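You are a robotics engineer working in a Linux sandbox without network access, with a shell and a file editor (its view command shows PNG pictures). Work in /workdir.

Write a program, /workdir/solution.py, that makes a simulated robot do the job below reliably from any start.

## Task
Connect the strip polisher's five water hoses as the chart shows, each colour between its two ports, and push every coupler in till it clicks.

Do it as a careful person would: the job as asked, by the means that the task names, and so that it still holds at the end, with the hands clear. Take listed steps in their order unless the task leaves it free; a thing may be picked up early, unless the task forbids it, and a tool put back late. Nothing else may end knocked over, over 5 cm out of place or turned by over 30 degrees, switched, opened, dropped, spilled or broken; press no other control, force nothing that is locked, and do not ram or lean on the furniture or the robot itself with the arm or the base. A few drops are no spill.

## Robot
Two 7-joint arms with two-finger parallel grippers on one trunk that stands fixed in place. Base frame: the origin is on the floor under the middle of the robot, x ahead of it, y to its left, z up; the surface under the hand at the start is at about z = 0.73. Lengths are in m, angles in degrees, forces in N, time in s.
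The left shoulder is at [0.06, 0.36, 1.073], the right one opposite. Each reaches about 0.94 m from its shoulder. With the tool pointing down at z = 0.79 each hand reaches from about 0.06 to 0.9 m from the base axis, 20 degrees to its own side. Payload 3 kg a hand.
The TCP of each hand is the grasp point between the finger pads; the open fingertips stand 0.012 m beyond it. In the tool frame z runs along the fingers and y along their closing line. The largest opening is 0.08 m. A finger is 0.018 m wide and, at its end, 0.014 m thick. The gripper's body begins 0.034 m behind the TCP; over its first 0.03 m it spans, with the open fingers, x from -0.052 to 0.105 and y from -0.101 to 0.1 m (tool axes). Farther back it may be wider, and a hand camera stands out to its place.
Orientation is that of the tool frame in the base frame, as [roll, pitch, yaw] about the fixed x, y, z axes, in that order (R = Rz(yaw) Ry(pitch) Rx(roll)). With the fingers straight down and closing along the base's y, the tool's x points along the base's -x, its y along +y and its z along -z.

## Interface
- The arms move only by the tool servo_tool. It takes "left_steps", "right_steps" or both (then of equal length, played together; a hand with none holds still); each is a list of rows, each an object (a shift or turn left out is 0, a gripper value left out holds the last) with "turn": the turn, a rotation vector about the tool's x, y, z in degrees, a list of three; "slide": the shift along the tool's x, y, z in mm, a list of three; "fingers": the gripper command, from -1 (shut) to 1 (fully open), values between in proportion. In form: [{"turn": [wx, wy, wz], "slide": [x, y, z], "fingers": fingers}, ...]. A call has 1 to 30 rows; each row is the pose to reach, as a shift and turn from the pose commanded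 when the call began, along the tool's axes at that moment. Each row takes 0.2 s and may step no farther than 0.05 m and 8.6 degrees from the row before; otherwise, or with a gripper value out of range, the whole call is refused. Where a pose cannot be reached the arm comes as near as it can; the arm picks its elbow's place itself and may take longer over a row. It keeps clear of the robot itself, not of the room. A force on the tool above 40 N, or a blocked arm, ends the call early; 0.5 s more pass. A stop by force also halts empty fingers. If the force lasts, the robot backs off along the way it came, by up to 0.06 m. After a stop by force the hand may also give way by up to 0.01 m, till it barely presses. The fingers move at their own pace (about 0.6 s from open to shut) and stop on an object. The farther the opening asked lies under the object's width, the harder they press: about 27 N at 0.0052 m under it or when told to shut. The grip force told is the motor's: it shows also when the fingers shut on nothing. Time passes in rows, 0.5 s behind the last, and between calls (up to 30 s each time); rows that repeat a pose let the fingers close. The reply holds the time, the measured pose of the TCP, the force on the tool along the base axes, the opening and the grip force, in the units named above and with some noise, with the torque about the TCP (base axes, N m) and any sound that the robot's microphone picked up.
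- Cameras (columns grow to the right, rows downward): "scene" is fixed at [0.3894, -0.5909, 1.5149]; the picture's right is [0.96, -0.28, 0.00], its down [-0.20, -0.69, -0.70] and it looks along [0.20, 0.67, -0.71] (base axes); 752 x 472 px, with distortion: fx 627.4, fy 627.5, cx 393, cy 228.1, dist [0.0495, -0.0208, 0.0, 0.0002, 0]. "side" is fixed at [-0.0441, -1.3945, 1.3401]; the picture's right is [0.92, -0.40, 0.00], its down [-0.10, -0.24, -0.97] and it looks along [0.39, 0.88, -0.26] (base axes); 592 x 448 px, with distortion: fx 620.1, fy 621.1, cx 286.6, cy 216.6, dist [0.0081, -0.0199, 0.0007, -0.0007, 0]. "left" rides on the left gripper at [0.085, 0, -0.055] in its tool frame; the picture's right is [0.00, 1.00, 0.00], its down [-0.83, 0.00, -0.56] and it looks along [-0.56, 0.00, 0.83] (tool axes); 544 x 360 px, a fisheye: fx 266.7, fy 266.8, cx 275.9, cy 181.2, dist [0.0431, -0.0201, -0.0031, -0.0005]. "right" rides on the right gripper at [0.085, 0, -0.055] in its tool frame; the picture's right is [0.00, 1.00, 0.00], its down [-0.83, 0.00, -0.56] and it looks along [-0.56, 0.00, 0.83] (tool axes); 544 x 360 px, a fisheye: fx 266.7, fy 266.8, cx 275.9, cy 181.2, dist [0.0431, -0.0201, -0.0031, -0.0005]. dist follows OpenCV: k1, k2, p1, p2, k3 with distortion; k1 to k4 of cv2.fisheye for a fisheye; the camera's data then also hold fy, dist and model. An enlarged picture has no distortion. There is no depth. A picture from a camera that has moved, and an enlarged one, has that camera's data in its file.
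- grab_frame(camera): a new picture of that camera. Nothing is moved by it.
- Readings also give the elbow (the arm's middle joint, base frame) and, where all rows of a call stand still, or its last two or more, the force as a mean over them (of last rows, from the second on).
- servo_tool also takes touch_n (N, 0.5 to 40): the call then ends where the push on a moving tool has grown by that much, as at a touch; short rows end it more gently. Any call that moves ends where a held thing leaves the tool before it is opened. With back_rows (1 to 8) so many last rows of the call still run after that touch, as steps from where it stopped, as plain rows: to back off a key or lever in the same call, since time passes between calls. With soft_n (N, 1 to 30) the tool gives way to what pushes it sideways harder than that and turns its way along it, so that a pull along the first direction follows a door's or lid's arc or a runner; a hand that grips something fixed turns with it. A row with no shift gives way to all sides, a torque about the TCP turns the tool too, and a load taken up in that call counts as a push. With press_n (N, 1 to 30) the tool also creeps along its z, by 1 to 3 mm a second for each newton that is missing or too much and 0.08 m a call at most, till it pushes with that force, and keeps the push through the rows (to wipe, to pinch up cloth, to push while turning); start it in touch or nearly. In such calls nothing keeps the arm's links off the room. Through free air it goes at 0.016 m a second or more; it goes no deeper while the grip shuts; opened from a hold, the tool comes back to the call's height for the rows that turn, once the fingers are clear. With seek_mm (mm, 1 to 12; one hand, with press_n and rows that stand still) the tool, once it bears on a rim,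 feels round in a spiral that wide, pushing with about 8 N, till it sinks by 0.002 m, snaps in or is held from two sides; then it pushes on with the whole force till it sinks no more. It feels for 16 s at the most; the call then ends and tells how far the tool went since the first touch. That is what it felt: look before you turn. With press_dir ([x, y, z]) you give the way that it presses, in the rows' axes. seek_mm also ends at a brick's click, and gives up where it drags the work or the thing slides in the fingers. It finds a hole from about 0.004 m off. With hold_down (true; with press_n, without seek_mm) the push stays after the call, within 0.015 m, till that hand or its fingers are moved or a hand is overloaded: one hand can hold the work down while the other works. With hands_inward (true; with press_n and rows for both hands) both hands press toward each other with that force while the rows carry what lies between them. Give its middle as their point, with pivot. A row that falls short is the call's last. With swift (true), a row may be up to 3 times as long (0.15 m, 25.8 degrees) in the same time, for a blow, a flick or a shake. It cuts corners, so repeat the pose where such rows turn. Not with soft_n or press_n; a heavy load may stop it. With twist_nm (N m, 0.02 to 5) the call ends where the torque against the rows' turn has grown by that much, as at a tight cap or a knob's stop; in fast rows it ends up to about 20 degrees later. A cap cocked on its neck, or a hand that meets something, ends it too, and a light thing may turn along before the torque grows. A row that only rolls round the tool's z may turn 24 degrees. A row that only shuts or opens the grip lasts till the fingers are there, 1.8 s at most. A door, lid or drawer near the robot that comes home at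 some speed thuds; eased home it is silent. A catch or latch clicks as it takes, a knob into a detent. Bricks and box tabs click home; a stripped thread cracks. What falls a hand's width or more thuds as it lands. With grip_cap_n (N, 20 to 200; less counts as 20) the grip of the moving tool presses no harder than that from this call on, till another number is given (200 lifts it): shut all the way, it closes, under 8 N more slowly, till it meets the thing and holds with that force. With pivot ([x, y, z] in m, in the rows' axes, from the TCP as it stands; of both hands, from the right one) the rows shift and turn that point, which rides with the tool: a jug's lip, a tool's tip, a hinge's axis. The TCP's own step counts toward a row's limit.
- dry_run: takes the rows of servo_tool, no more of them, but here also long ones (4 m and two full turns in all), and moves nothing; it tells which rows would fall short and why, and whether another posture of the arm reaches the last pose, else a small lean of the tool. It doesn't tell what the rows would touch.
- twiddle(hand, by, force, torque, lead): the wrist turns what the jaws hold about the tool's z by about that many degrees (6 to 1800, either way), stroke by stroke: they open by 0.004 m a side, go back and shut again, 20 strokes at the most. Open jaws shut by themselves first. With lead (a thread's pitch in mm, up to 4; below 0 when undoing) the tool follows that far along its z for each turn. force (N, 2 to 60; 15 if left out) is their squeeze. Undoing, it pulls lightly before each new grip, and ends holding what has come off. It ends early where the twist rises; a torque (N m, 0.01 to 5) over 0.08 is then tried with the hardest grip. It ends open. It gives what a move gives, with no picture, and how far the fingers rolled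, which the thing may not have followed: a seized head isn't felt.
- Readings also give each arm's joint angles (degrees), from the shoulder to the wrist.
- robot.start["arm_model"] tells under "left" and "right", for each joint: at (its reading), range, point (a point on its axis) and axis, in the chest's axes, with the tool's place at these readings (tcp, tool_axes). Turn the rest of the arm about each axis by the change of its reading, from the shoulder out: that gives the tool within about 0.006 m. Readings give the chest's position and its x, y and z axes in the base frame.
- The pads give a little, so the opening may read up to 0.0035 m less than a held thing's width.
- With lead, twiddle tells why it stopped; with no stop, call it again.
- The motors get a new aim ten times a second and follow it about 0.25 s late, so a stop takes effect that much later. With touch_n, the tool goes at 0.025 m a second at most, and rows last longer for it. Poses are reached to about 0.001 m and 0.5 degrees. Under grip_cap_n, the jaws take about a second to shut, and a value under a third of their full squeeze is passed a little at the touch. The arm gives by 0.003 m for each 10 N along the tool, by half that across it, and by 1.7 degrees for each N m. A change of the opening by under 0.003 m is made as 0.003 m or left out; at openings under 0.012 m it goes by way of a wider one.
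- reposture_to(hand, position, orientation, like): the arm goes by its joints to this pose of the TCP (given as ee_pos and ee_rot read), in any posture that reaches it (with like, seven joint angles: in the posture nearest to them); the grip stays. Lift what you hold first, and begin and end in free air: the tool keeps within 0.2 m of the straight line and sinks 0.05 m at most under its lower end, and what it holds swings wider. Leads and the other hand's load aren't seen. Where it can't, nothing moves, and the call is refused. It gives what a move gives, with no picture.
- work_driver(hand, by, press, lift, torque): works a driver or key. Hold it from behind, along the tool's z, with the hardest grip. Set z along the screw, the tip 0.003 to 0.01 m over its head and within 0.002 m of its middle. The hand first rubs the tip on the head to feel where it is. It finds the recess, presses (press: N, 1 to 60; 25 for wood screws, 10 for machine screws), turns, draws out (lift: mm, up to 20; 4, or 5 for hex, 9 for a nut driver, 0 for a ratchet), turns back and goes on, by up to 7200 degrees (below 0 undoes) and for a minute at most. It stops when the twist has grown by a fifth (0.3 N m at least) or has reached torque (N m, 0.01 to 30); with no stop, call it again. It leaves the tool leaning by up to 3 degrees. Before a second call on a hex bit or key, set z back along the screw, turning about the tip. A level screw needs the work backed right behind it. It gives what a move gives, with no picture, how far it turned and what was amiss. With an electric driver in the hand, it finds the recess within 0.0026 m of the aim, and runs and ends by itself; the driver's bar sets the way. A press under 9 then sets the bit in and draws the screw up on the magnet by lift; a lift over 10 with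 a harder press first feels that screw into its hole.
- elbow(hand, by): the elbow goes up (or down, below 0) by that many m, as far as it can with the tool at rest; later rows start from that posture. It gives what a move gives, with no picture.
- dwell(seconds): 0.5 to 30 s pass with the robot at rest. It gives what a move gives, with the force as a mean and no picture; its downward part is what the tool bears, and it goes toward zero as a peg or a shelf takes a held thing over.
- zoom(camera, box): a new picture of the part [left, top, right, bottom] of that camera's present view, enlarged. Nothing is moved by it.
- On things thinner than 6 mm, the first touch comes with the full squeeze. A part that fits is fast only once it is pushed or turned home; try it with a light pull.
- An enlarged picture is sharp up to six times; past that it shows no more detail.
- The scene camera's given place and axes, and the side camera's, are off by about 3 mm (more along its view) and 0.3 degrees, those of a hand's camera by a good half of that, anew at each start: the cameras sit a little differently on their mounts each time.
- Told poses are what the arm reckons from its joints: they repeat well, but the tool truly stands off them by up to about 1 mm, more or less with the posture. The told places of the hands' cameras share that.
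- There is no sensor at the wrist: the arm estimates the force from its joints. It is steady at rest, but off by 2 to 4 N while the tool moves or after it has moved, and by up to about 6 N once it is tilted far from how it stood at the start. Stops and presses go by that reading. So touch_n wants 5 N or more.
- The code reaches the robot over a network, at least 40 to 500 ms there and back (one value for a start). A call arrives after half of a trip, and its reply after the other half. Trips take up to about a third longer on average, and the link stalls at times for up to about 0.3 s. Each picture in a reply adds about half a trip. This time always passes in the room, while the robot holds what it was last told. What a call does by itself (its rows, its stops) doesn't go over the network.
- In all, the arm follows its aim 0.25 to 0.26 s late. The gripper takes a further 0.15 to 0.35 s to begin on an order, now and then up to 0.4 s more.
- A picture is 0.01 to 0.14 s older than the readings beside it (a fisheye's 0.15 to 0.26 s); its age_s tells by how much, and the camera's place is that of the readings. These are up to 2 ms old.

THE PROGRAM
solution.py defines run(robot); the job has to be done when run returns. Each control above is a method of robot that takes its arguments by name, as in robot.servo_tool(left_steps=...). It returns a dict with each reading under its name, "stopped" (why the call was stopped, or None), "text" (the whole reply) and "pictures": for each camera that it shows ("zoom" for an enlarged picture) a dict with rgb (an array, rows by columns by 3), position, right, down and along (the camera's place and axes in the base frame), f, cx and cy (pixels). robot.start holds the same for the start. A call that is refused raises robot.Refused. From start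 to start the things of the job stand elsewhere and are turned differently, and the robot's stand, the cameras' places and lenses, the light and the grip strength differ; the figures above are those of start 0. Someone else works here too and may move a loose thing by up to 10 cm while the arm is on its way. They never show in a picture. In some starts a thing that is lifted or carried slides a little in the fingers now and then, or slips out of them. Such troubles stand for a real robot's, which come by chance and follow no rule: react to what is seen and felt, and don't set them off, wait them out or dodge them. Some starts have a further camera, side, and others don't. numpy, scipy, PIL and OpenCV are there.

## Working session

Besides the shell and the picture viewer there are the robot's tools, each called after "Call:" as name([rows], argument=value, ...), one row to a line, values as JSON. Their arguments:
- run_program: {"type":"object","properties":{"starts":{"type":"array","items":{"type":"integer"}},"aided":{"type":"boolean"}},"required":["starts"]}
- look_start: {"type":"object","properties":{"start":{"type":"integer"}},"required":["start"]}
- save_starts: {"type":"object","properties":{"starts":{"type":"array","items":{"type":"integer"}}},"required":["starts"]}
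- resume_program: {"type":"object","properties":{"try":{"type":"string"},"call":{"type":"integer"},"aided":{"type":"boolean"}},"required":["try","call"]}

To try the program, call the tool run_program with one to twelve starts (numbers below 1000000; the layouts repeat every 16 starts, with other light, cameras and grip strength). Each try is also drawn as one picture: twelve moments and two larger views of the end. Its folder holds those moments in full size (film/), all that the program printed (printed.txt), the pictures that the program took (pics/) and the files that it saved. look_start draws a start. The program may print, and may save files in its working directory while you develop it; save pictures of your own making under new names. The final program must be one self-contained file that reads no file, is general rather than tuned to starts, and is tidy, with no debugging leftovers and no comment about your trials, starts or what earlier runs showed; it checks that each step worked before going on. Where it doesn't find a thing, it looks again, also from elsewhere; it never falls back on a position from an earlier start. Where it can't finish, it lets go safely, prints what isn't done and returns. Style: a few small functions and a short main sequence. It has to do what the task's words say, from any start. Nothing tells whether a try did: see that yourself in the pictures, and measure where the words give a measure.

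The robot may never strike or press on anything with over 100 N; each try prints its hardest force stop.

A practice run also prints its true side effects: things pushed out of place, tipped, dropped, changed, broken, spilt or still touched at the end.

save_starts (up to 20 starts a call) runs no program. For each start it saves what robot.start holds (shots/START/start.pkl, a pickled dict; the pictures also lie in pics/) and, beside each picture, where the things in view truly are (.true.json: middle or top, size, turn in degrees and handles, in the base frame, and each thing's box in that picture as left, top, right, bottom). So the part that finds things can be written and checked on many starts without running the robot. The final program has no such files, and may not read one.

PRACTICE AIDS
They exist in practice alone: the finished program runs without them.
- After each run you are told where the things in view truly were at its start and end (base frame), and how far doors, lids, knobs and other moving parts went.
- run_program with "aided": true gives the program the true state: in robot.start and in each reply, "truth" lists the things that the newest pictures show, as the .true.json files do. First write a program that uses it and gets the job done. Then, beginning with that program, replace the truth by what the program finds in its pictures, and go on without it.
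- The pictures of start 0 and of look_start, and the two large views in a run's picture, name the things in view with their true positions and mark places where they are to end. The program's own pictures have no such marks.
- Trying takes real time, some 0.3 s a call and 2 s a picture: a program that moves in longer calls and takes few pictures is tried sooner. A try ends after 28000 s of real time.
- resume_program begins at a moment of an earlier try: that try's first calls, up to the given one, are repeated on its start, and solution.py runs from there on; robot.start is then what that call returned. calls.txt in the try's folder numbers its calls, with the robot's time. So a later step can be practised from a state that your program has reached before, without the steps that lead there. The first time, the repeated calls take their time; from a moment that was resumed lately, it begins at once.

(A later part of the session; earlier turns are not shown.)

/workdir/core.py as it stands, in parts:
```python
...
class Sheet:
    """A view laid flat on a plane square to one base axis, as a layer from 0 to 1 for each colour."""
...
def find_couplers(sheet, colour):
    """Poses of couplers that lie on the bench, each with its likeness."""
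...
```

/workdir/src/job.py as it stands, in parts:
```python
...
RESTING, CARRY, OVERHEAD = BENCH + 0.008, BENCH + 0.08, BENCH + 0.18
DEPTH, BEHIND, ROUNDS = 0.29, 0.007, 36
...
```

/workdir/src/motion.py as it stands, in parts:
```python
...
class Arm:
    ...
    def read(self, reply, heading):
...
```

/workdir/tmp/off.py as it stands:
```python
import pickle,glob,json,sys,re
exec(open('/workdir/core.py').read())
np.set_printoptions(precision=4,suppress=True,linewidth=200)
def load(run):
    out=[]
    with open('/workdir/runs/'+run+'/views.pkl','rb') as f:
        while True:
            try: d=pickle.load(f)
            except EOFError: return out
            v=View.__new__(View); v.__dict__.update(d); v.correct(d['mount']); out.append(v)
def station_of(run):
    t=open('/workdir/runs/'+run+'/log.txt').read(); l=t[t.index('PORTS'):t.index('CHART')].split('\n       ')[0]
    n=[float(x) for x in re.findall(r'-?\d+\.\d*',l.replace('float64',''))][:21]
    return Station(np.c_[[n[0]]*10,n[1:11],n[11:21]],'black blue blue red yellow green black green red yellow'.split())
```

```bash
cd /workdir && cat src/dbg.py cl.sh det.sh gr.sh; sh cl.sh 019_start31 | head -30; ls runs | tail -20
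```

```text
# ---- debug ----
import pickle, time, traceback, functools
np.set_printoptions(precision=4,suppress=True,linewidth=220)
def say(*a):
    with open('log.txt','a') as f: print(*a,file=f)
NOW=[0]; TAG=['']; TRUTH=[None]; CALLS=[0]
_read=Arm.read
def read(self,reply,heading):
    self.reply=reply; NOW[0]=reply['t']; _read(self,reply,heading)
Arm.read=read
_move=Arm.move
def move(a,place=None,heading=None,tilt=None,opening=None,**o):
    goal=np.r_[a.place if place is None else place, a.heading if heading is None else heading, a.tilt if tilt is None else tilt]
    ok=_move(a,place,heading,tilt,opening,**o); r=a.reply
    extra=[l[:200] for l in r['text'].split('\n') if not l.startswith(('left_','right_','chest','t:','stopped')) and 'joints allow' not in l]
    say('      ',a.side[0],'#%d'%CALLS[0],r['t'],goal[:3].round(3),goal[3:].round(0),'err',((a.place-goal[:3])*1000).round(1),round(a.heading-goal[3],1),round(a.tilt-goal[4],1),'F',a.force,'w',a.opening,'q',np.round(r[a.side+'_joint angles']).astype(int),*[k for k in o if k not in('step','hold','press_dir')],(r['stopped'] or '')[:90],*extra)
    if 'out of reach' in r['text'] and np.linalg.norm(a.place-goal[:3])>.004 and not r['stopped'] and 'press_n' not in o: say('  SHORT'+a.side[0])
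    return ok
Arm.move=move
_vinit=View.__init__
def vinit(v,arm,box=None):
    _vinit(v,arm,box)
    with open('views.pkl','ab') as f: pickle.dump(dict(tag=TAG[0],data=v.data,side=v.side,mount=arm.mount.copy(),grey=v.grey,place=arm.place,turn=arm.turn.as_quat(),t=NOW[0],truth=TRUTH[0]),f)
View.__init__=vinit
def true_poses(col):
    T=TRUTH[0]
    if not T: return []
    T=T['things'] if isinstance(T,dict) else T
    hose=[t for t in T if t['name']==col+' hose']; out=[]
    for t in T:
        if t['name']==col+' coupler':
            c=np.array(t['centre'])
            if hose:
                e=min((np.array(k) for k in hose[0]['corners']),key=lambda k:abs(np.linalg.norm(k-c)-.0225)); ax=(c-e)/np.linalg.norm(c-e)
                out.append(np.r_[c-.0025*ax,np.degrees(np.arctan2(ax[1],ax[0])),90-t['tilt']])
            else: out.append(np.r_[c,0,90-t['tilt']])
    return out
def terr(col,pose):
    P=true_poses(col)
    if not P or pose is None: return ''
    p=min(P,key=lambda p:np.linalg.norm(p[:3]-pose[:3])); e=(pose-p)[:3]*1000
    return f'ERR along {e@level(p[3]):.1f} lat {e@level(p[3]+90):.1f} z {e[2]:.1f} h {wrap(pose[3]-p[3]):.0f} truepitch {p[4]:.0f}' if np.abs(e).max()>2.5 or abs(wrap(pose[3]-p[3]))>6 else ''
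ST=[None]; C0=[0]
def fp(p): return 'None' if p is None else f'(d{ST[0].face-p[0]:.3f} y{p[1]:.3f} z{p[2]:.3f}'+(f' h{p[3]%360:.0f} p{p[4]:.0f})' if len(p)>3 else ')')
def trace(name,after=None,before=None):
    f=globals()[name]
    def g(*a,**k):
        old=TAG[0]; TAG[0]=name
        if before: before(*a,**k)
        r=f(*a,**k); TAG[0]=old
        if after: after(r,*a,**k)
        return r
    globals()[name]=g
trace('find_ports',lambda r,arms:say('PORTS',None if r is None else (np.median(r[:,0]).round(4),r[:,1].round(3),r[:,2].round(3))))
trace('find_chart',lambda r,*a:say('CHART',r))
trace('survey',lambda r,arms,st,turn:say(f'SURVEY {turn} #{CALLS[0]} t{NOW[0]} plugged {sorted(st.plugged)}',' '.join(f'{k}{st.colours[k][:3]}{fp(p)}' for k,p in r[1].items())),lambda arms,st,turn:ST.__setitem__(0,st))
SC=[0]; COV=[0]
def _fit(r,*a): SC[0]=max(SC[0],r[1])
_fc=fit_coupler
def fit_coupler(*a):
    r=_fc(*a); SC[0]=max(SC[0],r[1]); return r
trace('cover',lambda r,*a:COV.__setitem__(0,r))
def _insp(r,arm,col,pose):
    r,cov=r
    say('  I',arm.side[0],col,fp(r) if r is not None else 'NONE at'+fp(pose),f's{SC[0]:.2f}' if SC[0]<1.1 else '','' if r is None else f'r{room_for(ST[0],r[:3],r[3])*1000:.0f}'+(f' COV{COV[0]}' if cov else ''),terr(col,r))
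trace('inspect',_insp,lambda *a:SC.__setitem__(0,0))
trace('seated',lambda r,arms,st:say('  SEAT out',sorted(st.plugged-r)))
trace('carry',lambda r,arm,*a:r or say('  SNAG' if arm.opening>.003 else '  LOST',fp(arm.place)))
trace('work_on',None,lambda arm,st,sh,k,pose,tries,aside:aside or say('  ASIDE'))
trace('drag',None,lambda arm,way,*a:say('  D',f'{-way[0]*1000:.0f},{way[1]*1000:.0f}'))
trace('haul',None,lambda arm,st,k,pose:say('  HAUL',st.colours[k]))
trace('take_by_hose',lambda r,arm,p,h:say('  HOSE',fp(np.r_[p[:3],h,0]),'' if r else 'no'))
trace('take_by_ends',lambda r,arm,st,p:r or say('  ENDS no'))
trace('take_by_sides',lambda r,arm,pose,h:say('  SIDES',round(r*1000) if r else 'no'))
trace('push_home',lambda r,arm,aim,*a:say('  PUSH',r,*((arm.place-aim)*1000).round().astype(int)[:1 if r else 3],'n%d'%(CALLS[0]-C0[0]-2)),lambda *a:C0.__setitem__(0,CALLS[0]))
_rock=Arm.rock
def rock(a,turn,*b,**o):
    _rock(a,turn,*b,**o); say('       rock',turn,a.place,a.force,a.opening,a.reply['stopped'])
Arm.rock=rock
_run=run
def run(robot):
    class Spy:
        Refused=robot.Refused; start=robot.start
        def __getattr__(s,n):
            def call(**k):
                r=getattr(robot,n)(**k); CALLS[0]+=1
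                if n in('zoom','grab_frame'): TRUTH[0]=r.get('truth')
                for l in r.get('text','').split('\n'):
                    if l.startswith('heard') and l!='heard: snap': say('  '+l.upper()[7:],NOW[0])
                if 'passed its limit' in (r.get('stopped') or ''): say('  FORCE#%d'%CALLS[0])
                return r
            return call
    try: _run(Spy())
    except Exception: say(traceback.format_exc()); print(traceback.format_exc()[-400:])
    say('END',NOW[0],ST[0] and sorted(ST[0].plugged)); print('END',NOW[0],ST[0] and len(ST[0].plugged))
for r in "$@"; do printf "== $r"; grep -v '^       \|^PORTS\|^CHART' /workdir/runs/$r/log.txt | sed -E 's/^(SURVEY [0-9]+) #.*/\1/; s/ p-?[01]\)/)/g; s/ z0\.7(3[5-9]|4[01])//g; s/([ dy(])0\./\1/g; s/([dyz])(-?)0\./\1\2/g; s/True/ok/g; s/^  I [lr] / /; s/ r[0-9]{2,3}//; s/PUSH ok -(1[7-9]|2[0-3]) n/OK/; s/SIDES /S/; s/yellow/yel/; s/black/blk/; s/green/grn/; s/[()]//g' | awk '{ if ($1=="SURVEY") printf "\n%s",$2; else printf " %s",$0 } END {print ""}' | sed -E 's/ +/ /g' | cut -c1-260; done
# det.sh run fromRound [toRound]
awk -v a="$2" -v b="${3:-$2}" '/^SURVEY/{on=($2>=a&&$2<=b)} on' /workdir/runs/$1/log.txt | sed -E 's/ +/ /g; s/\[ /[/g; s/([ [-])0\./\1./g; s/stopped in row ([0-9]+) \((left|right) hand\)/STOP\1/; s/the (left|right) tool went since the first touch/went/' | cut -c1-${4:-250}
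# gr.sh pattern before runs... : lines before a marker, compact
p="$1"; n="$2"; shift; shift
for r in "$@"; do grep -B$n -E "$p" /workdir/runs/$r/log.txt | sed -E 's/ +/ /g; s/\[ /[/g; s/([ [-])0\./\1./g; s/stopped in row ([0-9]+) \((left|right) hand\)/STOP\1/; s/stops so far.*//; s/: the force on the tool changed.*/ touch/; s/ q \[[^]]*\]//; s/ #[0-9]+ [0-9.]+//' | cut -c1-170; done
== 019_start31
0 ASIDE blk d165 y-013 h278 D 55,-8
1 ASIDE yel d039 y-103 h275 r-60 D 85,-12
2 red d079 y002 h273 r-21 SHORTr SHORTr ENDS no SHORTr
3 red d079 y002 h273 r-21 D 85,-32
4 red d165 y-028 h260 S12 OK1
5 yel d118 y-117 h277 S8 OK1
6 ASIDE red d132 y387 h85 D 76,-28
7 ASIDE blk d068 y507 h67 r-20 D 44,20
8 blue d031 y427 h89 r-70 D 113,20
9 blue d163 y445 h107 p-2 S10 OK1 SHORTl
10 ASIDE yel d117 y312 h66 D -9,-44
11 blue d139 y203 h275 S12 OK1 SHORTl
12 yel d114 y281 h64 S6 OK3
13 red d214 y361 h97 S7 OK1 SHORTl
14 blk d198 y-019 h268 S12 OK1
15 ASIDE grn d163 y302 h113 D 49,0
16 blk d089 y599 h88 r-12 D 35,-48
17 blk d118 y562 h105 r-0 D 50,-20
18 blk d160 y556 h115 S8 OK1 SHORTl
19 grn d141 y-030 h261 r-4 COV99 
20 grn d141 y-030 h261 r-4 COV95 D 67,0
21 grn d175 y-031 h253 S8 PUSH ok -24 n2
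22 grn d185 y340 h102 S7 OK2 SHORTr SEAT out [] END 1262.0 [0, 1, 2, 3, 4, 5, 6, 7, 8, 9]
014_start11
014_start4
014_start5
014_start7
014_start9
015_start15
016_start12
016_start13
016_start15
016_start2
016_start7
016_start8
017_start15
018_start12
019_start19
019_start20
019_start23
019_start26
019_start28
019_start31
```

```bash
cd /workdir && sh det.sh 019_start31 2 2 330; echo; sh det.sh 019_start31 9 9 330 | tail -9; echo;  sh det.sh 019_start31 22 22 330 | grep -B3 -A3 SHORT
```

```text
SURVEY 2 #70 t146.1 plugged [] 8red(d0.080 y0.001 z0.738 h273 p0) 3red(d0.161 y0.495 z0.738 h104 p0) 9yel(d0.125 y-.116 z0.738 h267 p0) 4yel(d0.110 y0.420 z0.738 h104 p0) 5gre(d0.184 y0.233 z0.738 h78 p0) 7gre(d0.226 y-.122 z0.738 h274 p0) 1blu(d0.031 y0.427 z0.738 h88 p0) 2blu(d0.025 y0.117 z0.738 h277 p0) 0bla(d0.067 y0.511 z0
 r #72 159.1 [.654 -.001 .91 ] [180. 10.] err [-.1 -.3 .2] -.3 .0 F [-.1 . .1] w .0238 q [28 40 3 82 4 67 28] 
 r #74 161.9 [.744 .004 .91 ] [180. 10.] err [-1.4 -.8 -.2] .2 -.2 F [1.2 .3 -.3] w .0238 q [26 71 2 26 2 91 27] 
 I r red (d0.079 y0.002 z0.738 h273 p0) r-21 
 r #76 165.1 [.688 .001 .91 ] [183. -10.] err [50.8 2.1 -.7] -2.9 18.3 F [1.4 .2 .3] w .0357 q [27 80 5 10 -1 97 28] right hand out of reach, approached as far as the arm can: row 1 (row 1: the arm is stretched; short by .013 m and 5.0 degrees)
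 SHORTr
 r #77 166.0 [.688 .001 .803] [183. -10.] err [49.5 2.8 101.8] -2.9 17.6 F [.1 . .5] w .0357 q [27 83 5 6 -1 98 28] right hand out of reach, approached as far as the arm can: row 1 (row 1: joint 4 at its end (1 is at the shoulder); short by .018 m and 3.0 degrees)
 SHORTr
 r #78 167.3 [.738 .004 .905] [180. 8.] err [-.1 -.1 -.4] .0 .0 F [.5 .1 .3] w .0357 q [27 83 5 6 -1 98 28] 
 r #79 168.8 [.741 .004 .959] [180. 8.] err [-.3 .2 . ] .0 .0 F [.5 .1 . ] w .0357 q [26 73 5 16 -1 98 28] 
 ENDS no
 r #80 171.6 [.741 .004 .91 ] [180. 8.] err [. -.2 -.8] .0 .0 F [.2 .2 .5] w .0357 q [27 81 4 9 -1 97 28] 
 r #81 172.6 [.609 .004 .93 ] [180. 8.] err [127.4 .1 -19.1] .0 .1 F [-.2 -.3 .7] w .0357 q [27 82 4 6 -1 99 28] right hand out of reach, approached as far as the arm can: row 1 (row 1: joint 4 at its end (1 is at the shoulder); short by .029 m and .0 degrees)
 SHORTr
 l #83 178.5 [.644 .378 .98 ] [180. 15.] err [.3 .2 .3] .3 -.2 F [-1. 1.4 -1.6] w .0238 q [-14 20 14 103 -5 72 2] 
 r #85 180.5 [.644 -.002 .98 ] [180. 15.] err [-.2 .2 -.7] -.3 .4 F [. .7 -.1] w .0238 q [25 38 7 74 4 81 30] 

 l #250 534.4 [.759 .436 .794] [. 33.] err [.4 -. .3] -.1 -.1 F [-1.4 1.5 -2.5] w .015 q [-1 56 -18 76 -128 -24 -51] 
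 PUSH True -20 n1
 l #251 535.8 [.759 .436 .794] [-. 33.] err [-.2 .1 -1.2] .0 .0 F [-.3 1.1 -1.4] w .026 q [-1 57 -18 76 -128 -24 -51] 
 l #252 537.1 [.746 .436 .844] [-. 33.] err [.2 .2 -.1] .0 .0 F [1.4 .6 -1.8] w .026 q [1 49 -20 82 -130 -26 -50] 
 l #253 538.2 [.746 .436 .91 ] [-. 33.] err [-1. .1 -.3] .0 .2 F [.9 -.4 -2.2] w .026 q [7 45 -28 80 -132 -32 -44] 
 l #254 540.4 [.609 .437 .93 ] [90. 33.] err [67.6 -1.5 -7.5] -45.4 .4 F [-.1 2.3 -.2] w .026 q [34 46 -48 89 -165 -33 37] left hand out of reach, approached as far as the arm can: row 7 (row 7: joint 5, 6 at its end (1 is at the shoulder); short by .01 m and 8.0 degrees)
 SHORTl
 l #256 546.7 [.644 .413 .98 ] [180. 15.] err [-.8 .7 .3] .0 .3 F [-1.7 -1.3 -2. ] w .023 q [-1 20 -4 102 0 73 -5] 
 r #258 551.3 [.644 .033 .98 ] [180. 15.] err [.8 .1 -1.5] -.0 .4 F [.7 .9 -.4] w .023 q [16 46 26 66 -9 84 38] 

 l #581 1245.2 [.769 .167 .93 ] [180. 10.] err [-.1 -.4 -1. ] .3 -.3 F [-.3 .6 -.8] w .023 q [14 50 2 62 1 78 15] 
 l #583 1247.2 [.659 .167 .96 ] [180. 10.] err [.2 .4 .5] .0 -.1 F [-.5 .8 -.4] w .023 q [15 25 3 98 2 66 17] 
 r #585 1253.9 [.769 .014 .93 ] [180. 10.] err [-22. -22.4 2.4] .1 -.7 F [.1 1.5 -.5] w .0232 q [20 68 19 31 -13 91 29] right hand out of reach, approached as far as the arm can: row 16 (row 16: the arm is stretched; short by .031 m and 1.0 degrees)
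 SHORTr
 r #587 1256.3 [.769 -.114 .93 ] [180. 10.] err [.4 -.6 -.1] .2 -.2 F [.6 .8 -.9] w .0232 q [9 56 18 52 -12 82 23] 
 r #589 1258.2 [.659 -.114 .96 ] [180. 10.] err [-.7 .2 1. ] -.1 .1 F [.6 -.1 -.2] w .0232 q [1 31 24 93 -9 68 27] 
 SEAT out []
```

```bash
cd /workdir && sh cl.sh 019_start20 019_start28
```

```text
== 019_start20
0 red d244 y-180 h260 S7 OK1
1 ASIDE grn d148 y-152 h267 D 32,-48
2 yel d091 y-143 h268 r-12 D 45,-44
3 yel d139 y-187 z750 h268 p2 S5 OK1
4 ASIDE red d144 y312 h81 D 44,-44
5 ASIDE yel d084 y286 h73 r-8 D 32,-40
6 blue d039 y372 h85 r-61 D 85,16
7 blue d120 y391 h100 r7 S7 OK1 SHORTl
8 blue d149 y160 h272 S12 OK1 SHORTl
9 yel d121 y259 h66 S8 OK1
10 red d188 y269 h83 S12 OK1 SHORTl
11 blk d146 y-211 h271 r1 D 22,-12
12 blk d169 y-224 h265 S7 OK1
13 ASIDE grn d142 y220 h97 p-6 r4 D 70,0
14 ASIDE grn d171 y238 h103 COV36 D 41,-8
15 blk d238 y513 h106 S7 OK1 SHORTl
16 grn d155 y-113 h266 r7 COV38 HOSE d146 y-028 h90 D 48,10 SNAG d183 y-025 z757 POP 884.6 SEAT out [9]
17 yel d149 y-224 h290 S6 OK1
18 grn d192 y-098 h247 S6 OK1
19 grn d106 y289 h73 p-2 r-4 COV46 
20 grn d106 y289 h73 r-5 COV43 D 106,-60 SNAG d142 y270 z767 POP 1069.7 FORCE#542 THUD 1070.9 SEAT out [2]
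21 ASIDE grn d134 y279 h86 r-1 COV40 
22 ASIDE grn d134 y279 h86 r-1 COV38 D 74,-100 SNAG d173 y230 z767 FORCE#591 POP 1151.4 FORCE#592 SEAT out [0]
23 blue d189 y230 h271 S13 OK1 SHORTl
24 blk d019 y486 h51 r-52 COV74 ENDS no
25 blk d019 y486 h51 r-51 COV78 
26 blk d018 y486 h51 r-52 COV76 HOSE d154 y296 h240 D 18,-45
27 blk d042 y489 h54 r-32 ENDS no HOSE d156 y302 h250 no
28 grn d111 y282 h77 r-5 ENDS no
29 grn d107 y272 h71 r-7 D 105,-64
30 blk d038 y492 h54 r-35 D 110,16
31 grn d198 y247 h105 S12 OK1
32 blk d151 y519 h85 S8 OK1 SHORTl SEAT out [] END 1617.5 [0, 1, 2, 3, 4, 5, 6, 7, 8, 9]
== 019_start28
0 ASIDE blk d033 y-034 h298 r-50 ENDS no
1 red d150 y-169 h268 S8 OK1
2 yel d087 y-108 h270 r-14 D 37,-32
3 yel d127 y-139 h267 S8 OK1
4 ASIDE red d164 y369 h79 D 36,-36
5 ASIDE yel d079 y350 h78 r-17 D 45,-48
6 blue d058 y414 h95 r-50 D 90,28
7 blue d147 y442 z748 h106 p3 S4 OK1 SHORTl
8 blue d132 y210 h278 S13 PUSH ok -13 n6 SHORTl
9 yel d123 y304 h79 S8 OK1
10 red d200 y334 h80 S12 OK1 SHORTl
11 blk NONE atd161 y154 h303 s0.59 
12 blk d034 y-047 h306 r-39 COV75 ENDS no HOSE d104 y044 h120 D 64,-94 SNAG d126 y004 z764 POP, THUD 663.9 SEAT out [8]
13 ASIDE blk d049 y-084 h311 r-18 ENDS no HOSE d098 y-030 h130 D 62,-73 SNAG d146 y-091 z764
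14 red d273 y-069 h265 S7 OK1
15 blk d167 y400 h76 S8 OK1 SHORTl
16 HAUL blk HOSE d168 y174 h110 no
17
18 HAUL blk HOSE d166 y174 h110 no
19 grn d228 y-011 h274 S8 OK1
20
21 grn d275 y262 h120 S7 OK1
22 HAUL blk HOSE d166 y172 h110 no
23
24 HAUL blk HOSE d166 y172 h110 no
25 blk d122 y045 h291 COV70 S16 PUSH ok -13 n1 SEAT out [] END 1165.8 [0, 1, 2, 3, 4, 5, 6, 7, 8, 9]
```

```bash
cd /workdir && cat tmp/map.py; python tmp/map.py 3 019_start28@0:26:3
```

```text
# map.py run [cols] [rounds a:b] [grain]
exec(open('/workdir/tmp/off.py').read())
def maps(run,sl,g):
    V=[v for v in load(run) if v.tag=='survey']; st=station_of(run); ims=[]
    X,Y=np.meshgrid(np.arange(st.face+.03,st.face-.36,-g),np.arange(st.middle+.44,st.middle-.44,-g),indexing='ij'); P=np.dstack([X,Y,X*0+.74])
    prs=[(V[i],V[i+1]) for i in range(len(V)-1) if V[i].side=='left' and V[i+1].side=='right']
    for i,(a,b) in list(enumerate(prs))[sl]:
        im=np.where((Y>st.middle)[...,None],a.colours(P)/a.grey,b.colours(P)/b.grey)
        im=np.clip(im*140,0,255).astype(np.uint8)[:,:,::-1].copy(); im[-1]=0; im[:,-1]=0
        cv2.putText(im,f'{run[4:]} {i}',(3,im.shape[0]-5),0,.45,(0,255,255),1); ims.append(im)
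    return ims
cols=int(sys.argv[1]); g=.88*cols/1380; ims=[]
for a in sys.argv[2:]:
    run,_,s=a.partition('@'); ims+=maps(run,slice(*[int(x) if x else None for x in s.split(':')]) if s else slice(None),g)
H=min(i.shape[0] for i in ims); W=min(i.shape[1] for i in ims); ims=[i[:H,:W] for i in ims]
while len(ims)%cols: ims.append(ims[0]*0)
cv2.imwrite('/workdir/tmp/a.png',np.vstack([np.hstack(ims[i:i+cols]) for i in range(0,len(ims),cols)]))
```

View /workdir/tmp/a.png

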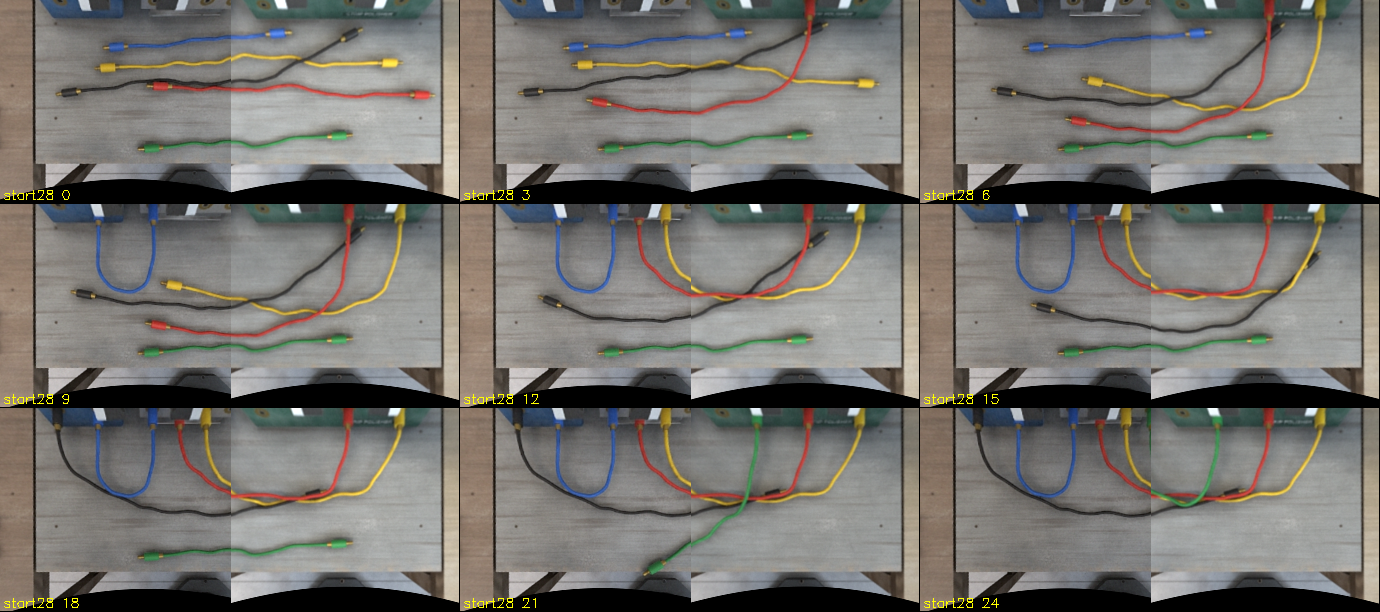

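```bash
cd /workdir && sh det.sh 019_start28 0 0 300; sh det.sh 019_start28 12 12 220 | head -30; python tmp/map.py 3 019_start20@0:18:2
```

```text
SURVEY 0 #24 t47.6 plugged [] 8red(d0.150 y-.171 z0.738 h268 p0) 3red(d0.133 y0.329 z0.738 h88 p0) 4yel(d0.098 y0.430 z0.738 h93 p0) 9yel(d0.089 y-.108 z0.738 h269 p0) 5gre(d0.253 y0.346 z0.738 h94 p0) 7gre(d0.229 y-.012 z0.738 h273 p0) 1blu(d0.058 y0.414 z0.738 h95 p0) 2blu(d0.032 y0.106 z0.738 h27
 ASIDE
 r #26 55.7 [.652 -.055 .91 ] [180. 10.] err [-.6 .2 -.2] -.1 -.1 F [-2.3 .6 -.7] w .024 q [6 38 25 90 -12 64 34] 
 r #28 57.7 [.731 -.013 .91 ] [180. 10.] err [-.3 -.4 -.5] -.1 -.1 F [-2.2 -1. -1.8] w .024 q [15 59 22 52 -14 80 32] 
 I r black (d0.033 y-.034 z0.735 h298 p-0) r-50 
 r #30 60.8 [.665 -.044 .91 ] [198. -27.] err [.3 .4 .8] .4 -.0 F [1.3 1.3 -1.3] w .036 q [12 28 14 114 -38 14 39] 
 r #31 62.4 [.665 -.044 .795] [198. -27.] err [-.2 .1 -.2] .0 .2 F [.7 -1.9 -.4] w .036 q [22 43 1 108 -49 4 52] 
 r #32 63.6 [.677 -.04 .77 ] [198. -27.] err [-. -1. -.1] .0 .3 F [-.3 . -.3] w .036 q [22 47 1 104 -48 3 52] 
 r #33 66.8 [.688 -.036 .748] [198. -27.] err [-2.6 -1.2 6.2] -.2 -.2 F [.5 .1 1.3] w .036 q [22 51 0 100 -48 3 52] touch_n STOP13: the force on the tool changed by as much as was asked; the
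 r #34 67.6 [.685 -.037 .754] [198. -27.] err [-.1 -. -.8] -.1 -.2 F [.9 -.3 .9] w .036 q [23 50 -1 101 -48 3 52] 
 r #35 69.0 [.685 -.037 .754] [198. -27.] err [.2 .2 .1] .1 -.1 F [1.3 1.2 -.3] w .0 q [23 50 -1 101 -48 3 52] 
 r #36 70.3 [.685 -.037 .754] [198. -27.] err [. . .] .0 .3 F [1.7 .4 -.6] w .036 q [22 50 0 101 -48 3 52] 
 r #37 71.6 [.675 -.041 .806] [198. -27.] err [-.4 -.2 .1] .0 .0 F [1.7 2.1 -1.1] w .036 q [20 42 3 107 -46 6 49] 
 ENDS no
 r #38 74.7 [.674 -.041 .91 ] [198. -27.] err [.2 -.6 -.4] -.0 .1 F [-.4 1.4 -3.8] w .036 q [11 30 15 112 -38 15 39] 
 r #39 76.0 [.557 -.042 .93 ] [198. -27.] err [.3 .4 -.8] -.1 -.5 F [3.2 -.2 -1. ] w .036 q [19 14 10 132 -46 10 54] 
 l #41 81.1 [.592 .413 .98 ] [180. 15.] err [.8 .1 -.8] .1 .1 F [.4 -1. -.3] w .0246 q [-18 12 14 114 -4 69 -2] 
 r #43 82.8 [.592 .033 .98 ] [180. 15.] err [-.1 -.8 -.2] .0 .0 F [.2 -1.9 -.7] w .024 q [28 32 8 84 5 76 33] 
SURVEY 12 #315 t633.2 plugged [1, 2, 3, 4, 8, 9] 5gre(d0.253 y0.346 z0.738 h94 p0) 7gre(d0.229 y-.012 z0.738 h274 p0) 0bla(d0.155 y0.464 z0.738 h68 p0) 6bla(d0.035 y-.049 z0.738 h305 p0)
 r #317 638.9 [.656 -.074 .91 ] [180. 10.] err [-.5 -. .5] -.1 .0 F [.4 2.2 -.1] w .0231 q [22 34 4 92 2 63 24] 
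 r #319 641.0 [.729 -.023 .91 ] [180. 10.] err [.1 -.5 -.6] -.1 .2 F [-.5 -.9 -1.1] w .0231 q [24 55 4 55 2 79 26] 
 I r black (d0.034 y-.047 z0.736 h306 p0) r-39 COV75 
 ENDS no
 r #321 647.2 [.623 .044 .91 ] [120. .] err [.7 -.2 .5] -.2 .0 F [-.8 1.3 -2.8] w .0282 q [41 35 -7 92 5 53 93] 
 r #322 648.8 [.623 .044 .792] [120. .] err [-.7 .9 -.1] -.0 .1 F [1.3 1.5 1. ] w .0282 q [41 47 -6 91 6 42 92] 
 r #323 650.0 [.623 .044 .764] [120. .] err [-.2 -.2 . ] .1 .1 F [-.1 -.4 .8] w .0282 q [40 50 -5 90 7 40 92] 
 r #324 652.9 [.623 .044 .739] [120. .] err [.7 -.7 8.3] .2 -.1 F [.1 .5 2.2] w .0279 q [40 52 -5 89 7 39 92] touch_n STOP11: the force on the tool changed by as much as was asked; the
 r #325 653.7 [.624 .043 .748] [120. .] err [-.4 .2 -.2] .0 .0 F [.6 .1 1.9] w .0279 q [40 52 -5 89 7 39 92] 
 r #326 655.7 [.623 .043 .748] [120. .] err [-.5 .3 -.2] .0 .0 F [-1. .9 .3] w .0054 q [40 52 -5 89 7 39 92] 
 HOSE (d0.104 y0.044 z0.738 h120 p0) 
 D 64,-94
 r #327 657.0 [.616 .034 .76 ] [120. .] err [-.3 .1 -.1] .0 .0 F [.2 1.4 -.9] w .0054 q [40 49 -6 93 7 38 91] touch_n 
 r #328 659.5 [.559 -.051 .76 ] [120. .] err [42.5 54.2 3.7] .4 -.2 F [5.6 1. .5] w .0054 q [39 44 -6 102 7 34 89] touch_n STOP2: the force on the tool changed by as much as was asked; the 
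 SNAG (d0.126 y0.004 z0.764)
 r #329 661.4 [.601 .004 .746] [121. -.] err [2.9 -.7 5.7] -.0 .2 F [6.2 2.3 1.8] w .0054 q [39 46 -5 100 7 34 89] touch_n STOP6: the force on the tool changed by as much as was asked; the 
 r #330 662.7 [.604 .003 .752] [121. .] err [2. .6 1.2] .1 -.1 F [10.7 2.5 4.1] w .0171 q [39 46 -5 100 7 34 88] 
 r #331 663.9 [.606 .003 .808] [121. -.] err [-.9 -1. -3.5] -.0 .1 F [7.3 3.6 -5.6] w .0171 q [39 40 -6 102 6 38 89] 
 POP, THUD 663.9
 r #332 665.2 [.605 .002 .91 ] [121. .] err [-3. 1.4 1. ] .0 -.0 F [-.5 .6 -.1] w .0183 q [41 29 -7 103 5 49 90] heard: pop, thud
 r #333 666.2 [.557 .004 .93 ] [121. -.] err [.6 -.2 . ] .1 -.1 F [.3 1.3 -.5] w .0183 q [43 21 -7 112 3 47 93] 
 l #336 674.7 [.717 .392 .93 ] [180. 10.] err [-.7 -.3 -1.3] .2 .0 F [.2 .2 -.6] w .0231 q [-12 34 11 91 -7 66 2] 
 l #338 676.8 [.717 .281 .93 ] [180. 10.] err [-.2 -.1 .1] -.1 -.0 F [-.4 .3 -.8] w .0231 q [-4 34 13 89 -7 67 10] 
 l #340 678.2 [.607 .281 .96 ] [180. 10.] err [.1 .8 .5] .0 -.2 F [.2 -1. -.4] w .0231 q [-6 14 15 116 -2 60 10] 
 r #342 684.1 [.717 -.071 .93 ] [180. 10.] err [-1.5 1.4 -.2] .2 .0 F [.1 .1 -.1] w .0243 q [9 46 20 71 -11 74 28] 
 r #344 685.7 [.607 -.07 .96 ] [180. 10.] err [.3 -.7 .7] .0 -.2 F [-2.2 -.9 -.5] w .0243 q [4 26 26 101 -7 64 32] 
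 SEAT out [8]
 l #345 688.5 [.592 .408 .98 ] [180. 15.] err [. -.7 -.1] .0 .2 F [-.3 -1. . ] w .0231 q [-19 12 15 115 -4 69 -2] 
 r #347 690.6 [.592 .028 .98 ] [180. 15.] err [-.2 .3 -.5] .0 .4 F [-1.7 -.3 .7] w .0243 q [13 35 27 84 -6 76 39] 
```

View /workdir/tmp/a.png

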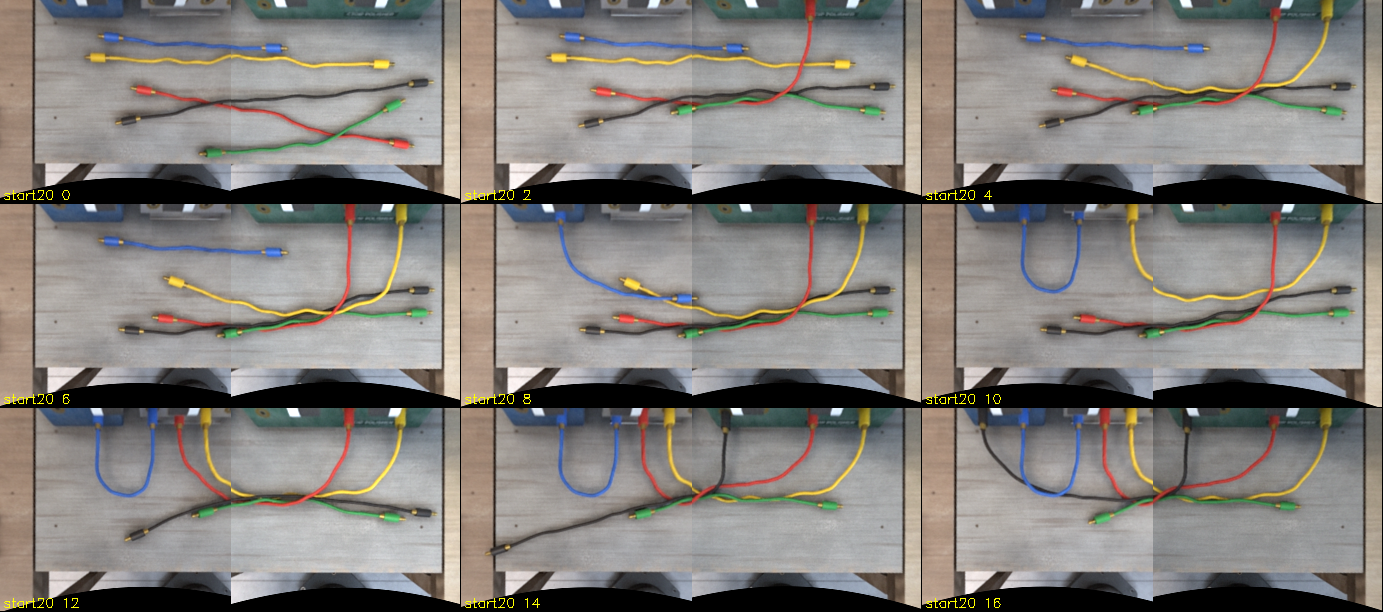

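```bash
cd /workdir && grep '^SURVEY [0-3] ' runs/019_start28/log.txt | sed -E 's/ z0.738//g; s/ p0//g'; cat tmp/off.py; sh cl.sh 016_start12 018_start12 014_start4
```

```text
SURVEY 0 #24 t47.6 plugged [] 8red(d0.150 y-0.171 h268) 3red(d0.133 y0.329 h88) 4yel(d0.098 y0.430 h93) 9yel(d0.089 y-0.108 h269) 5gre(d0.253 y0.346 h94) 7gre(d0.229 y-0.012 h273) 1blu(d0.058 y0.414 h95) 2blu(d0.032 y0.106 h275) 0bla(d0.146 y0.505 h99) 6bla(d0.035 y-0.034 h298)
SURVEY 1 #44 t82.8 plugged [] 3red(d0.134 y0.328 h87) 8red(d0.150 y-0.171 h267) 4yel(d0.098 y0.429 h93) 9yel(d0.088 y-0.108 h270) 5gre(d0.253 y0.345 h94) 7gre(d0.228 y-0.013 h274) 1blu(d0.058 y0.413 h95) 2blu(d0.032 y0.106 h275) 0bla(d0.145 y0.500 h95) 6bla(d0.085 y0.132 h288)
SURVEY 2 #71 t140.3 plugged [8] 3red(d0.165 y0.369 h79) 4yel(d0.098 y0.430 h94) 9yel(d0.088 y-0.108 h270) 5gre(d0.253 y0.346 h94) 7gre(d0.229 y-0.012 h274) 1blu(d0.059 y0.414 h95) 2blu(d0.032 y0.106 h277) 0bla(d0.145 y0.501 h95) 6bla(d0.085 y0.132 h289)
SURVEY 3 #94 t180.6 plugged [8] 3red(d0.164 y0.369 h80) 4yel(d0.092 y0.397 h92) 9yel(d0.128 y-0.139 h267) 5gre(d0.253 y0.346 h94) 7gre(d0.229 y-0.012 h274) 1blu(d0.058 y0.414 h95) 2blu(d0.032 y0.106 h276) 0bla(d0.145 y0.501 h94) 6bla(d0.094 y0.151 h90)
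import pickle,glob,json,sys,re
exec(open('/workdir/core.py').read())
np.set_printoptions(precision=4,suppress=True,linewidth=200)
def load(run):
    out=[]
    with open('/workdir/runs/'+run+'/views.pkl','rb') as f:
        while True:
            try: d=pickle.load(f)
            except EOFError: return out
            v=View.__new__(View); v.__dict__.update(d); v.correct(d['mount']); out.append(v)
def station_of(run):
    t=open('/workdir/runs/'+run+'/log.txt').read(); l=t[t.index('PORTS'):t.index('CHART')].split('\n       ')[0]
    n=[float(x) for x in re.findall(r'-?\d+\.\d*',l.replace('float64',''))][:21]
    return Station(np.c_[[n[0]]*10,n[1:11],n[11:21]],'black blue blue red yellow green black green red yellow'.split())
== 016_start12
0 ASIDE blk d034 y-035 h298 r-49 ENDS no
1 ASIDE blk d034 y-035 h298 r-49 ENDS no HOSE d102 y093 h130 D 138,-76
2 red d150 y-170 h269 NOROUTE r D -18,-12
3 NOROUTE r NOROUTE l red d132 y-181 h268 NOROUTE r D 32,-4
4 NOROUTE r NOROUTE l red d163 y-183 h261 NOROUTE r D 41,4
5 NOROUTE r red d205 y-176 z746 h254 p-6 COV49 HOSE d192 y-139 h250 no FORCE#171 Sno
6 ASIDE blk d138 y-099 h305 D 6,-64
7 yel d195 y-088 h242 COV56 Sno
8 yel d196 y-088 h241 COV52 D 32,-28
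9 yel d227 y-116 h242 S8 OK1
10 NOROUTE r red d199 y-178 z746 h255 p-6 COV51 NOROUTE l ENDS no FORCE#294 HOSE d186 y-143 h250 no FORCE#295 Sno
11 ASIDE blk d114 y380 h84 COV60 HOSE d126 y325 h260 D 11,115
12 ASIDE yel d090 y347 h76 r-5 D 26,-48
13 blue d057 y414 h95 r-50 D 79,24
14 blue d143 y435 h110 p-4 S9 OK1
15 red d194 y-180 h252 S8 OK1
16 ASIDE red d178 y393 h98 D 30,-8
17 ASIDE yel d127 y321 h78 D 85,-32
18 ASIDE blk d137 y451 h68 D 23,52
19 blue d232 y253 h247 S11 OK2
20 ASIDE blk d102 y-035 h287 r9 COV47 S9 D 110,-36
21 yel d163 y252 h69 COV39 S13 D -27,32
22 yel d137 y287 h70 S12 OK1
23 ASIDE blk d157 y-005 h247 D 47,-68
24 red d175 y385 h110 S8 OK1
25 blk d140 y482 h92 r1 D 48,24
26 blk d190 y504 h102 S8 OK1
27 blk d141 y007 h262 COV88 Sno
28 blk d143 y007 h263 COV90 ENDS no Sno
29 blk d148 y015 h263 COV91 Sno
30 blk d147 y015 h263 COV88 HOSE d132 y255 h90 no Sno
31 NOROUTE r grn d230 y-013 h272 S9 OK1
32 blk d148 y016 h262 r7 COV86 Sno blk d147 y016 h262 r7 COV90 D 65,20
33 grn d279 y257 h121 S9 OK1
34 blk d147 y013 h266 r2 COV97 HOSE d128 y259 h90 no
35 blk d144 y016 h266 r-1 COV106 HOSE d132 y259 h90 no END 1603.9 [0, 1, 2, 3, 4, 5, 7, 8, 9]
== 018_start12 [18.2, 23.8, -0.5, 108.9, 3.7, 57.0, 15.5] [0.4502, 6154, 1.0304] 8 [0.578, -0.17, 738, 269, 0] right hand would fall short: row 12 row 12: joint 7 at its end 1 is at the shoulder; short by 003 m and 20.0 degrees; another posture of the arm reaches the last p
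== 014_start4
0 red d243 y-180 h260 S9 OK2
1 ASIDE grn d145 y-127 h265 r9 D 67,0
2 yel d090 y-142 h269 r-13 D 38,-44
3 yel d126 y-185 z748 h268 p5 S5 OK1
4 ASIDE red d147 y317 h83 D 41,-48
5 ASIDE yel d085 y281 h73 r-8 D 35,-32
6 blue d039 y372 h85 r-61 D 85,8
7 blue d123 y380 h91 S5 FORCE#213 FORCE#214 FORCE#215 FORCE#217 OK7
8 blue d157 y157 z742 h266 p-4 S5 OK1
9 yel d120 y253 h66 S8 OK1
10 red d187 y269 h82 S13 OK2
11 blk d220 y338 z734 h105 S11 OK1
12 blk d146 y-042 h268 s1.05 COV46 S11 D 66,20
13 ASIDE grn d184 y246 h105 D 40,-12
14
15 blk d158 y-029 h261 s1.09 COV29 S14 D 54,16
16 blk d161 y-026 h261 COV35 HOSE d148 y204 h90 no S14 D 42,72
17 grn d156 y-081 h267 r9 COV42 S14 D 52,0
18 grn d207 y-079 h246 S8 OK1
19 ASIDE grn d184 y283 h111 D 36,-24
20 HAUL blk HOSE d156 y234 h100 D 14,46
21 grn d202 y275 h118 S11 OK2
22
23 blk d143 y033 h260 s1.06 COV42 HOSE d132 y186 h120 no Sno
24 blk d149 y034 z745 h251 p4 r4 COV51 D 67,28
25 blk d211 y056 h217 S7 OK2 SEAT out [] END 1409.4 [0, 1, 2, 3, 4, 5, 6, 7, 8, 9]
```

```bash
cd /workdir && cat > tmp/t1.py <<'E'
exec(open('/workdir/tmp/off.py').read())
run=sys.argv[1]; st=station_of(run); V=[v for v in load(run) if v.tag=='survey']
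ims=[]
for i in map(int,sys.argv[2:]):
    fits=[]
    for v,out in zip(V[2*i:2*i+2],(1,-1)):
        m=st.middle+.18*out
        s=Sheet(v,[st.face-DEPTH-.03,m-.27,RESTING],[st.face-.005,m+.27,RESTING],.001)
        fits+=[(round(sc,2),v.side[0],round(st.face-p[0],3),round(p[1],3),round(p[3])) for p,sc in find_couplers(s,'black')]
        if out<0:
            a=np.clip(s.rgb*140,0,255).astype(np.uint8)[::-1,::-1,::-1]; b=(np.dstack([s.layers['yellow'],s.layers['black'],s.layers['black']])*255).astype(np.uint8)[::-1,::-1,::-1]
            ims.append(np.hstack([a[:170],b[:170]]))
    print(i,[tuple(map(str,f)) for f in sorted(fits,reverse=True)[:6]])
cv2.imwrite('/workdir/tmp/a.png',np.vstack(ims))
E
python tmp/t1.py 019_start28 0 1 2
```

```text
0 [('1.24', 'l', '0.146', '0.505', '99'), ('0.93', 'r', '0.035', '-0.034', '298'), ('0.76', 'r', '0.294', '0.232', '468'), ('0.64', 'r', '0.129', '0.256', '89'), ('0.63', 'l', '0.307', '0.56', '181'), ('0.62', 'l', '0.131', '0.259', '265')]
1 [('1.27', 'l', '0.145', '0.5', '96'), ('0.82', 'l', '0.307', '0.565', '178'), ('0.81', 'l', '0.307', '0.565', '358'), ('0.77', 'l', '0.085', '0.132', '288'), ('0.76', 'r', '0.294', '0.249', '293'), ('0.71', 'r', '0.303', '0.272', '114')]
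2 [('1.26', 'l', '0.145', '0.501', '95'), ('0.78', 'r', '0.292', '0.211', '277'), ('0.78', 'l', '0.085', '0.132', '289'), ('0.69', 'l', '0.293', '0.559', '277'), ('0.67', 'r', '0.087', '0.137', '291'), ('0.65', 'r', '0.3', '0.234', '470')]
```

View /workdir/tmp/a.png

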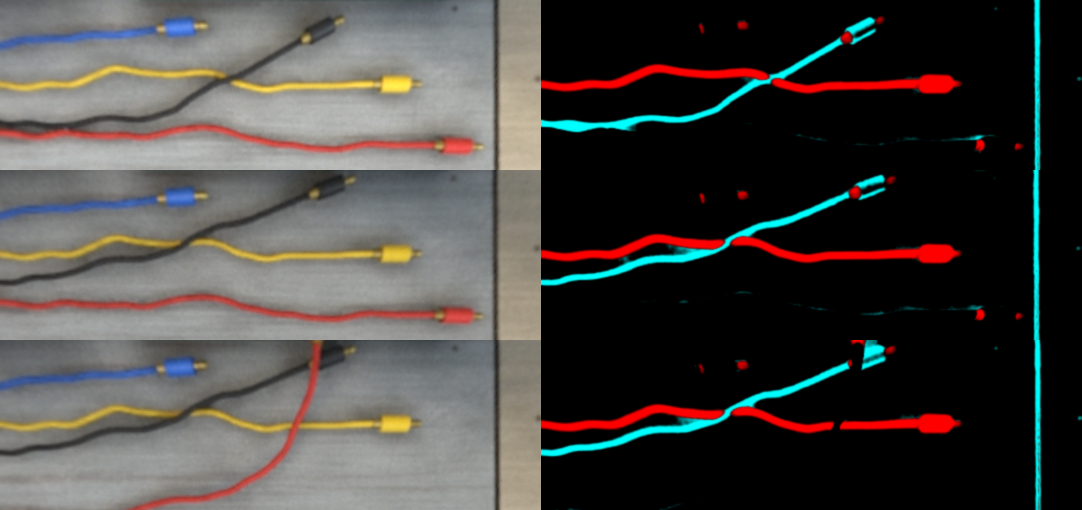

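```bash
cd /workdir && sh gr.sh 'HOSE.*no' 6 019_start28 019_start20 016_start12 014_start4 | grep -v '^--' | awk '{a[NR%7]=$0} /HOSE/{print a[(NR-5)%7]; print a[(NR-3)%7]; print $0}' | cut -c1-130 | head -45
```

```text
 l [.559 .174 .739] [110. .] err [1.1 -.3 13.6] .0 -.1 F [-.9 .7 1.2] w .0285 touch_n STOP9 touch
 l [.559 .173 .754] [110. .] err [-.2 .3 -.6] .0 .0 F [-1.7 -.5 -.7] w .0 
 HOSE (d0.168 y0.174 z0.738 h110 p0) no
 l [.561 .174 .739] [110. -.] err [1.1 .7 13.7] .1 .3 F [-.9 -1.1 1.7] w .0279 touch_n STOP9 touch
 l [.561 .174 .753] [110. .] err [-.2 . -.5] .0 -.0 F [-.7 -.7 -1. ] w .0 
 HOSE (d0.166 y0.174 z0.738 h110 p0) no
 l [.561 .172 .739] [110. -.] err [.9 .2 13.8] -.1 -.1 F [-1.9 -.2 2. ] w .0285 touch_n STOP9 touch
 l [.561 .172 .754] [110. -.] err [-.6 -.5 -.4] -.5 .4 F [-2. -.4 -.5] w .0 
 HOSE (d0.166 y0.172 z0.738 h110 p0) no
 l [.561 .172 .739] [110. .] err [.8 .3 14. ] .2 -.1 F [-1.9 .4 1.3] w .0279 touch_n STOP9 touch
 l [.561 .172 .754] [110. .] err [.5 -.5 -.8] .0 .0 F [-1.6 . -.2] w .0 
 HOSE (d0.166 y0.172 z0.738 h110 p0) no
 l [.522 .302 .739] [250. .] err [.2 .3 9. ] .0 -.0 F [-1.1 -.7 2.4] w .028 touch_n STOP11 touch
 l [.522 .302 .749] [250. .] err [. -.2 .2] .0 -.4 F [-1.5 -1.4 .4] w .0 
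 HOSE (d0.156 y0.302 z0.738 h250 p0) no
 I l red (d0.205 y-.176 z0.746 h254 p-6) r86 COV49 
 l [.537 -.139 .792] [250. .] err [-14.8 3.1 118.6] -23.1 3.7 F [-.3 .1 1.1] w .0237 left hand out of reach, approached as far as 
 HOSE (d0.192 y-.139 z0.738 h250 p0) no
 l [.543 -.143 .91 ] [250. .] err [-21.2 -4.6 31.4] -34.9 2.7 F [-18.6 16. 10. ] w .0216 left hand out of reach, approached as far
 l [.521 -.148 .941] [215. 3.] err [. .1 . ] -.0 -.0 F [-18.6 16.1 10.1] w .0216 left hand out of reach, approached as far as the 
 HOSE (d0.186 y-.143 z0.738 h250 p0) no
 l [.597 .255 .764] [90. .] err [.1 .4 .2] .5 -.1 F [.8 -.2 3.5] w .0213 
 l [.598 .256 .751] [90. -.] err [-.3 .2 .1] .0 -.1 F [1.3 1.3 4.6] w .0213 
 HOSE (d0.132 y0.255 z0.738 h90 p0) no
 l [.601 .259 .764] [90. .] err [1.1 .2 .5] .4 -.0 F [1.7 . 3.1] w .0234 
 l [.601 .259 .751] [90. .] err [-.3 .1 .3] .0 -.4 F [3.4 -.4 3.7] w .0213 
 HOSE (d0.128 y0.259 z0.738 h90 p0) no
 l [.597 .259 .764] [90. .] err [-.4 .2 .2] .2 .1 F [.3 -.2 1.2] w .021 
 l [.598 .259 .752] [90. .] err [-1.1 .1 .1] -.4 -.0 F [1.6 .6 2.9] w .021 
 HOSE (d0.132 y0.259 z0.738 h90 p0) no
 l [.53 .204 .764] [90. .] err [. -.1 .8] .1 -.1 F [1.1 1.4 . ] w .0209 
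 l [.531 .203 .749] [90. -.] err [-.5 .5 .1] .1 -.0 F [2. 1.6 1.8] w .0212 
 HOSE (d0.148 y0.204 z0.738 h90 p0) no
 l [.546 .186 .764] [120. .] err [.2 .1 .3] -.3 .4 F [.7 1.2 .5] w .023 
 l [.547 .186 .749] [120. .] err [-.9 -.2 .1] .1 -.0 F [2.5 2.6 1.4] w .0232 
 HOSE (d0.132 y0.186 z0.738 h120 p0) no
```

```bash
cd /workdir && sh gr.sh '^  POP' 4 019_start20 016_start15 017_start15 016_start8 014_start11 | cut -c1-130 | head -50; ls runs | sed 's/_start.*//' | uniq -c | tail -9 | tr '\n' ' '; grep -c '^  POP' runs/01[4-9]*/log.txt | grep -v ':0'
```

```text
 r [.495 -.025 .742] [90. -.] err [3.2 -1.4 2.8] -.1 .1 F [4.3 -2.7 1.6] w .0053 touch_n STOP6 touch
 r [.498 -.026 .744] [90. -.] err [-1.2 .3 -.9] -.0 .1 F [2.9 -1.5 .7] w .0185 
 r [.497 -.026 .798] [89. -.] err [-.3 -. -.5] -.0 -.0 F [1.5 -1.1 -1.4] w .0182 
 r [.497 -.026 .91 ] [89. -.] err [5.1 -6.5 -6.7] -.2 -.3 F [18.5 -8.9 -18. ] w .0205 
 POP 884.6
--
 SNAG (d0.142 y0.270 z0.767)
 l [.536 .27 .752] [163. -10.] err [.1 . 3.6] .0 .1 F [3.1 2.5 . ] w .0267 touch_n STOP6 touch
 l [.536 .27 .756] [163. -10.] err [-1.2 -.3 -.2] .4 -.0 F [1.6 -1.5 .1] w .0398 
 l [.531 .271 .81 ] [163. -10.] err [2.9 .6 -.7] -.6 .4 F [11. -.1 -6.5] w .0403 
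 POP 1069.7
--
 l [.506 .23 .756] [176. -11.] err [-.7 -.7 -.5] .0 .1 F [2.6 5.3 1.8] w .038 
 l [.501 .23 .81 ] [177. -10.] err [-.3 .4 -1.3] .0 .0 F [5.5 2.8 -2.4] w .0385 
 FORCE#591
 l [.501 .23 .91 ] [177. -10.] err [15.3 3.4 -17.9] .2 -1.2 F [8.6 2.3 -8.9] w .0385 STOP3: the force on the tool passed its limit
 POP 1151.4
      4 011       6 012       1 013       6 014       1 015       6 016       1 017       1 018       6 019 runs/019_start20/log.txt:3
runs/019_start28/log.txt:1
```

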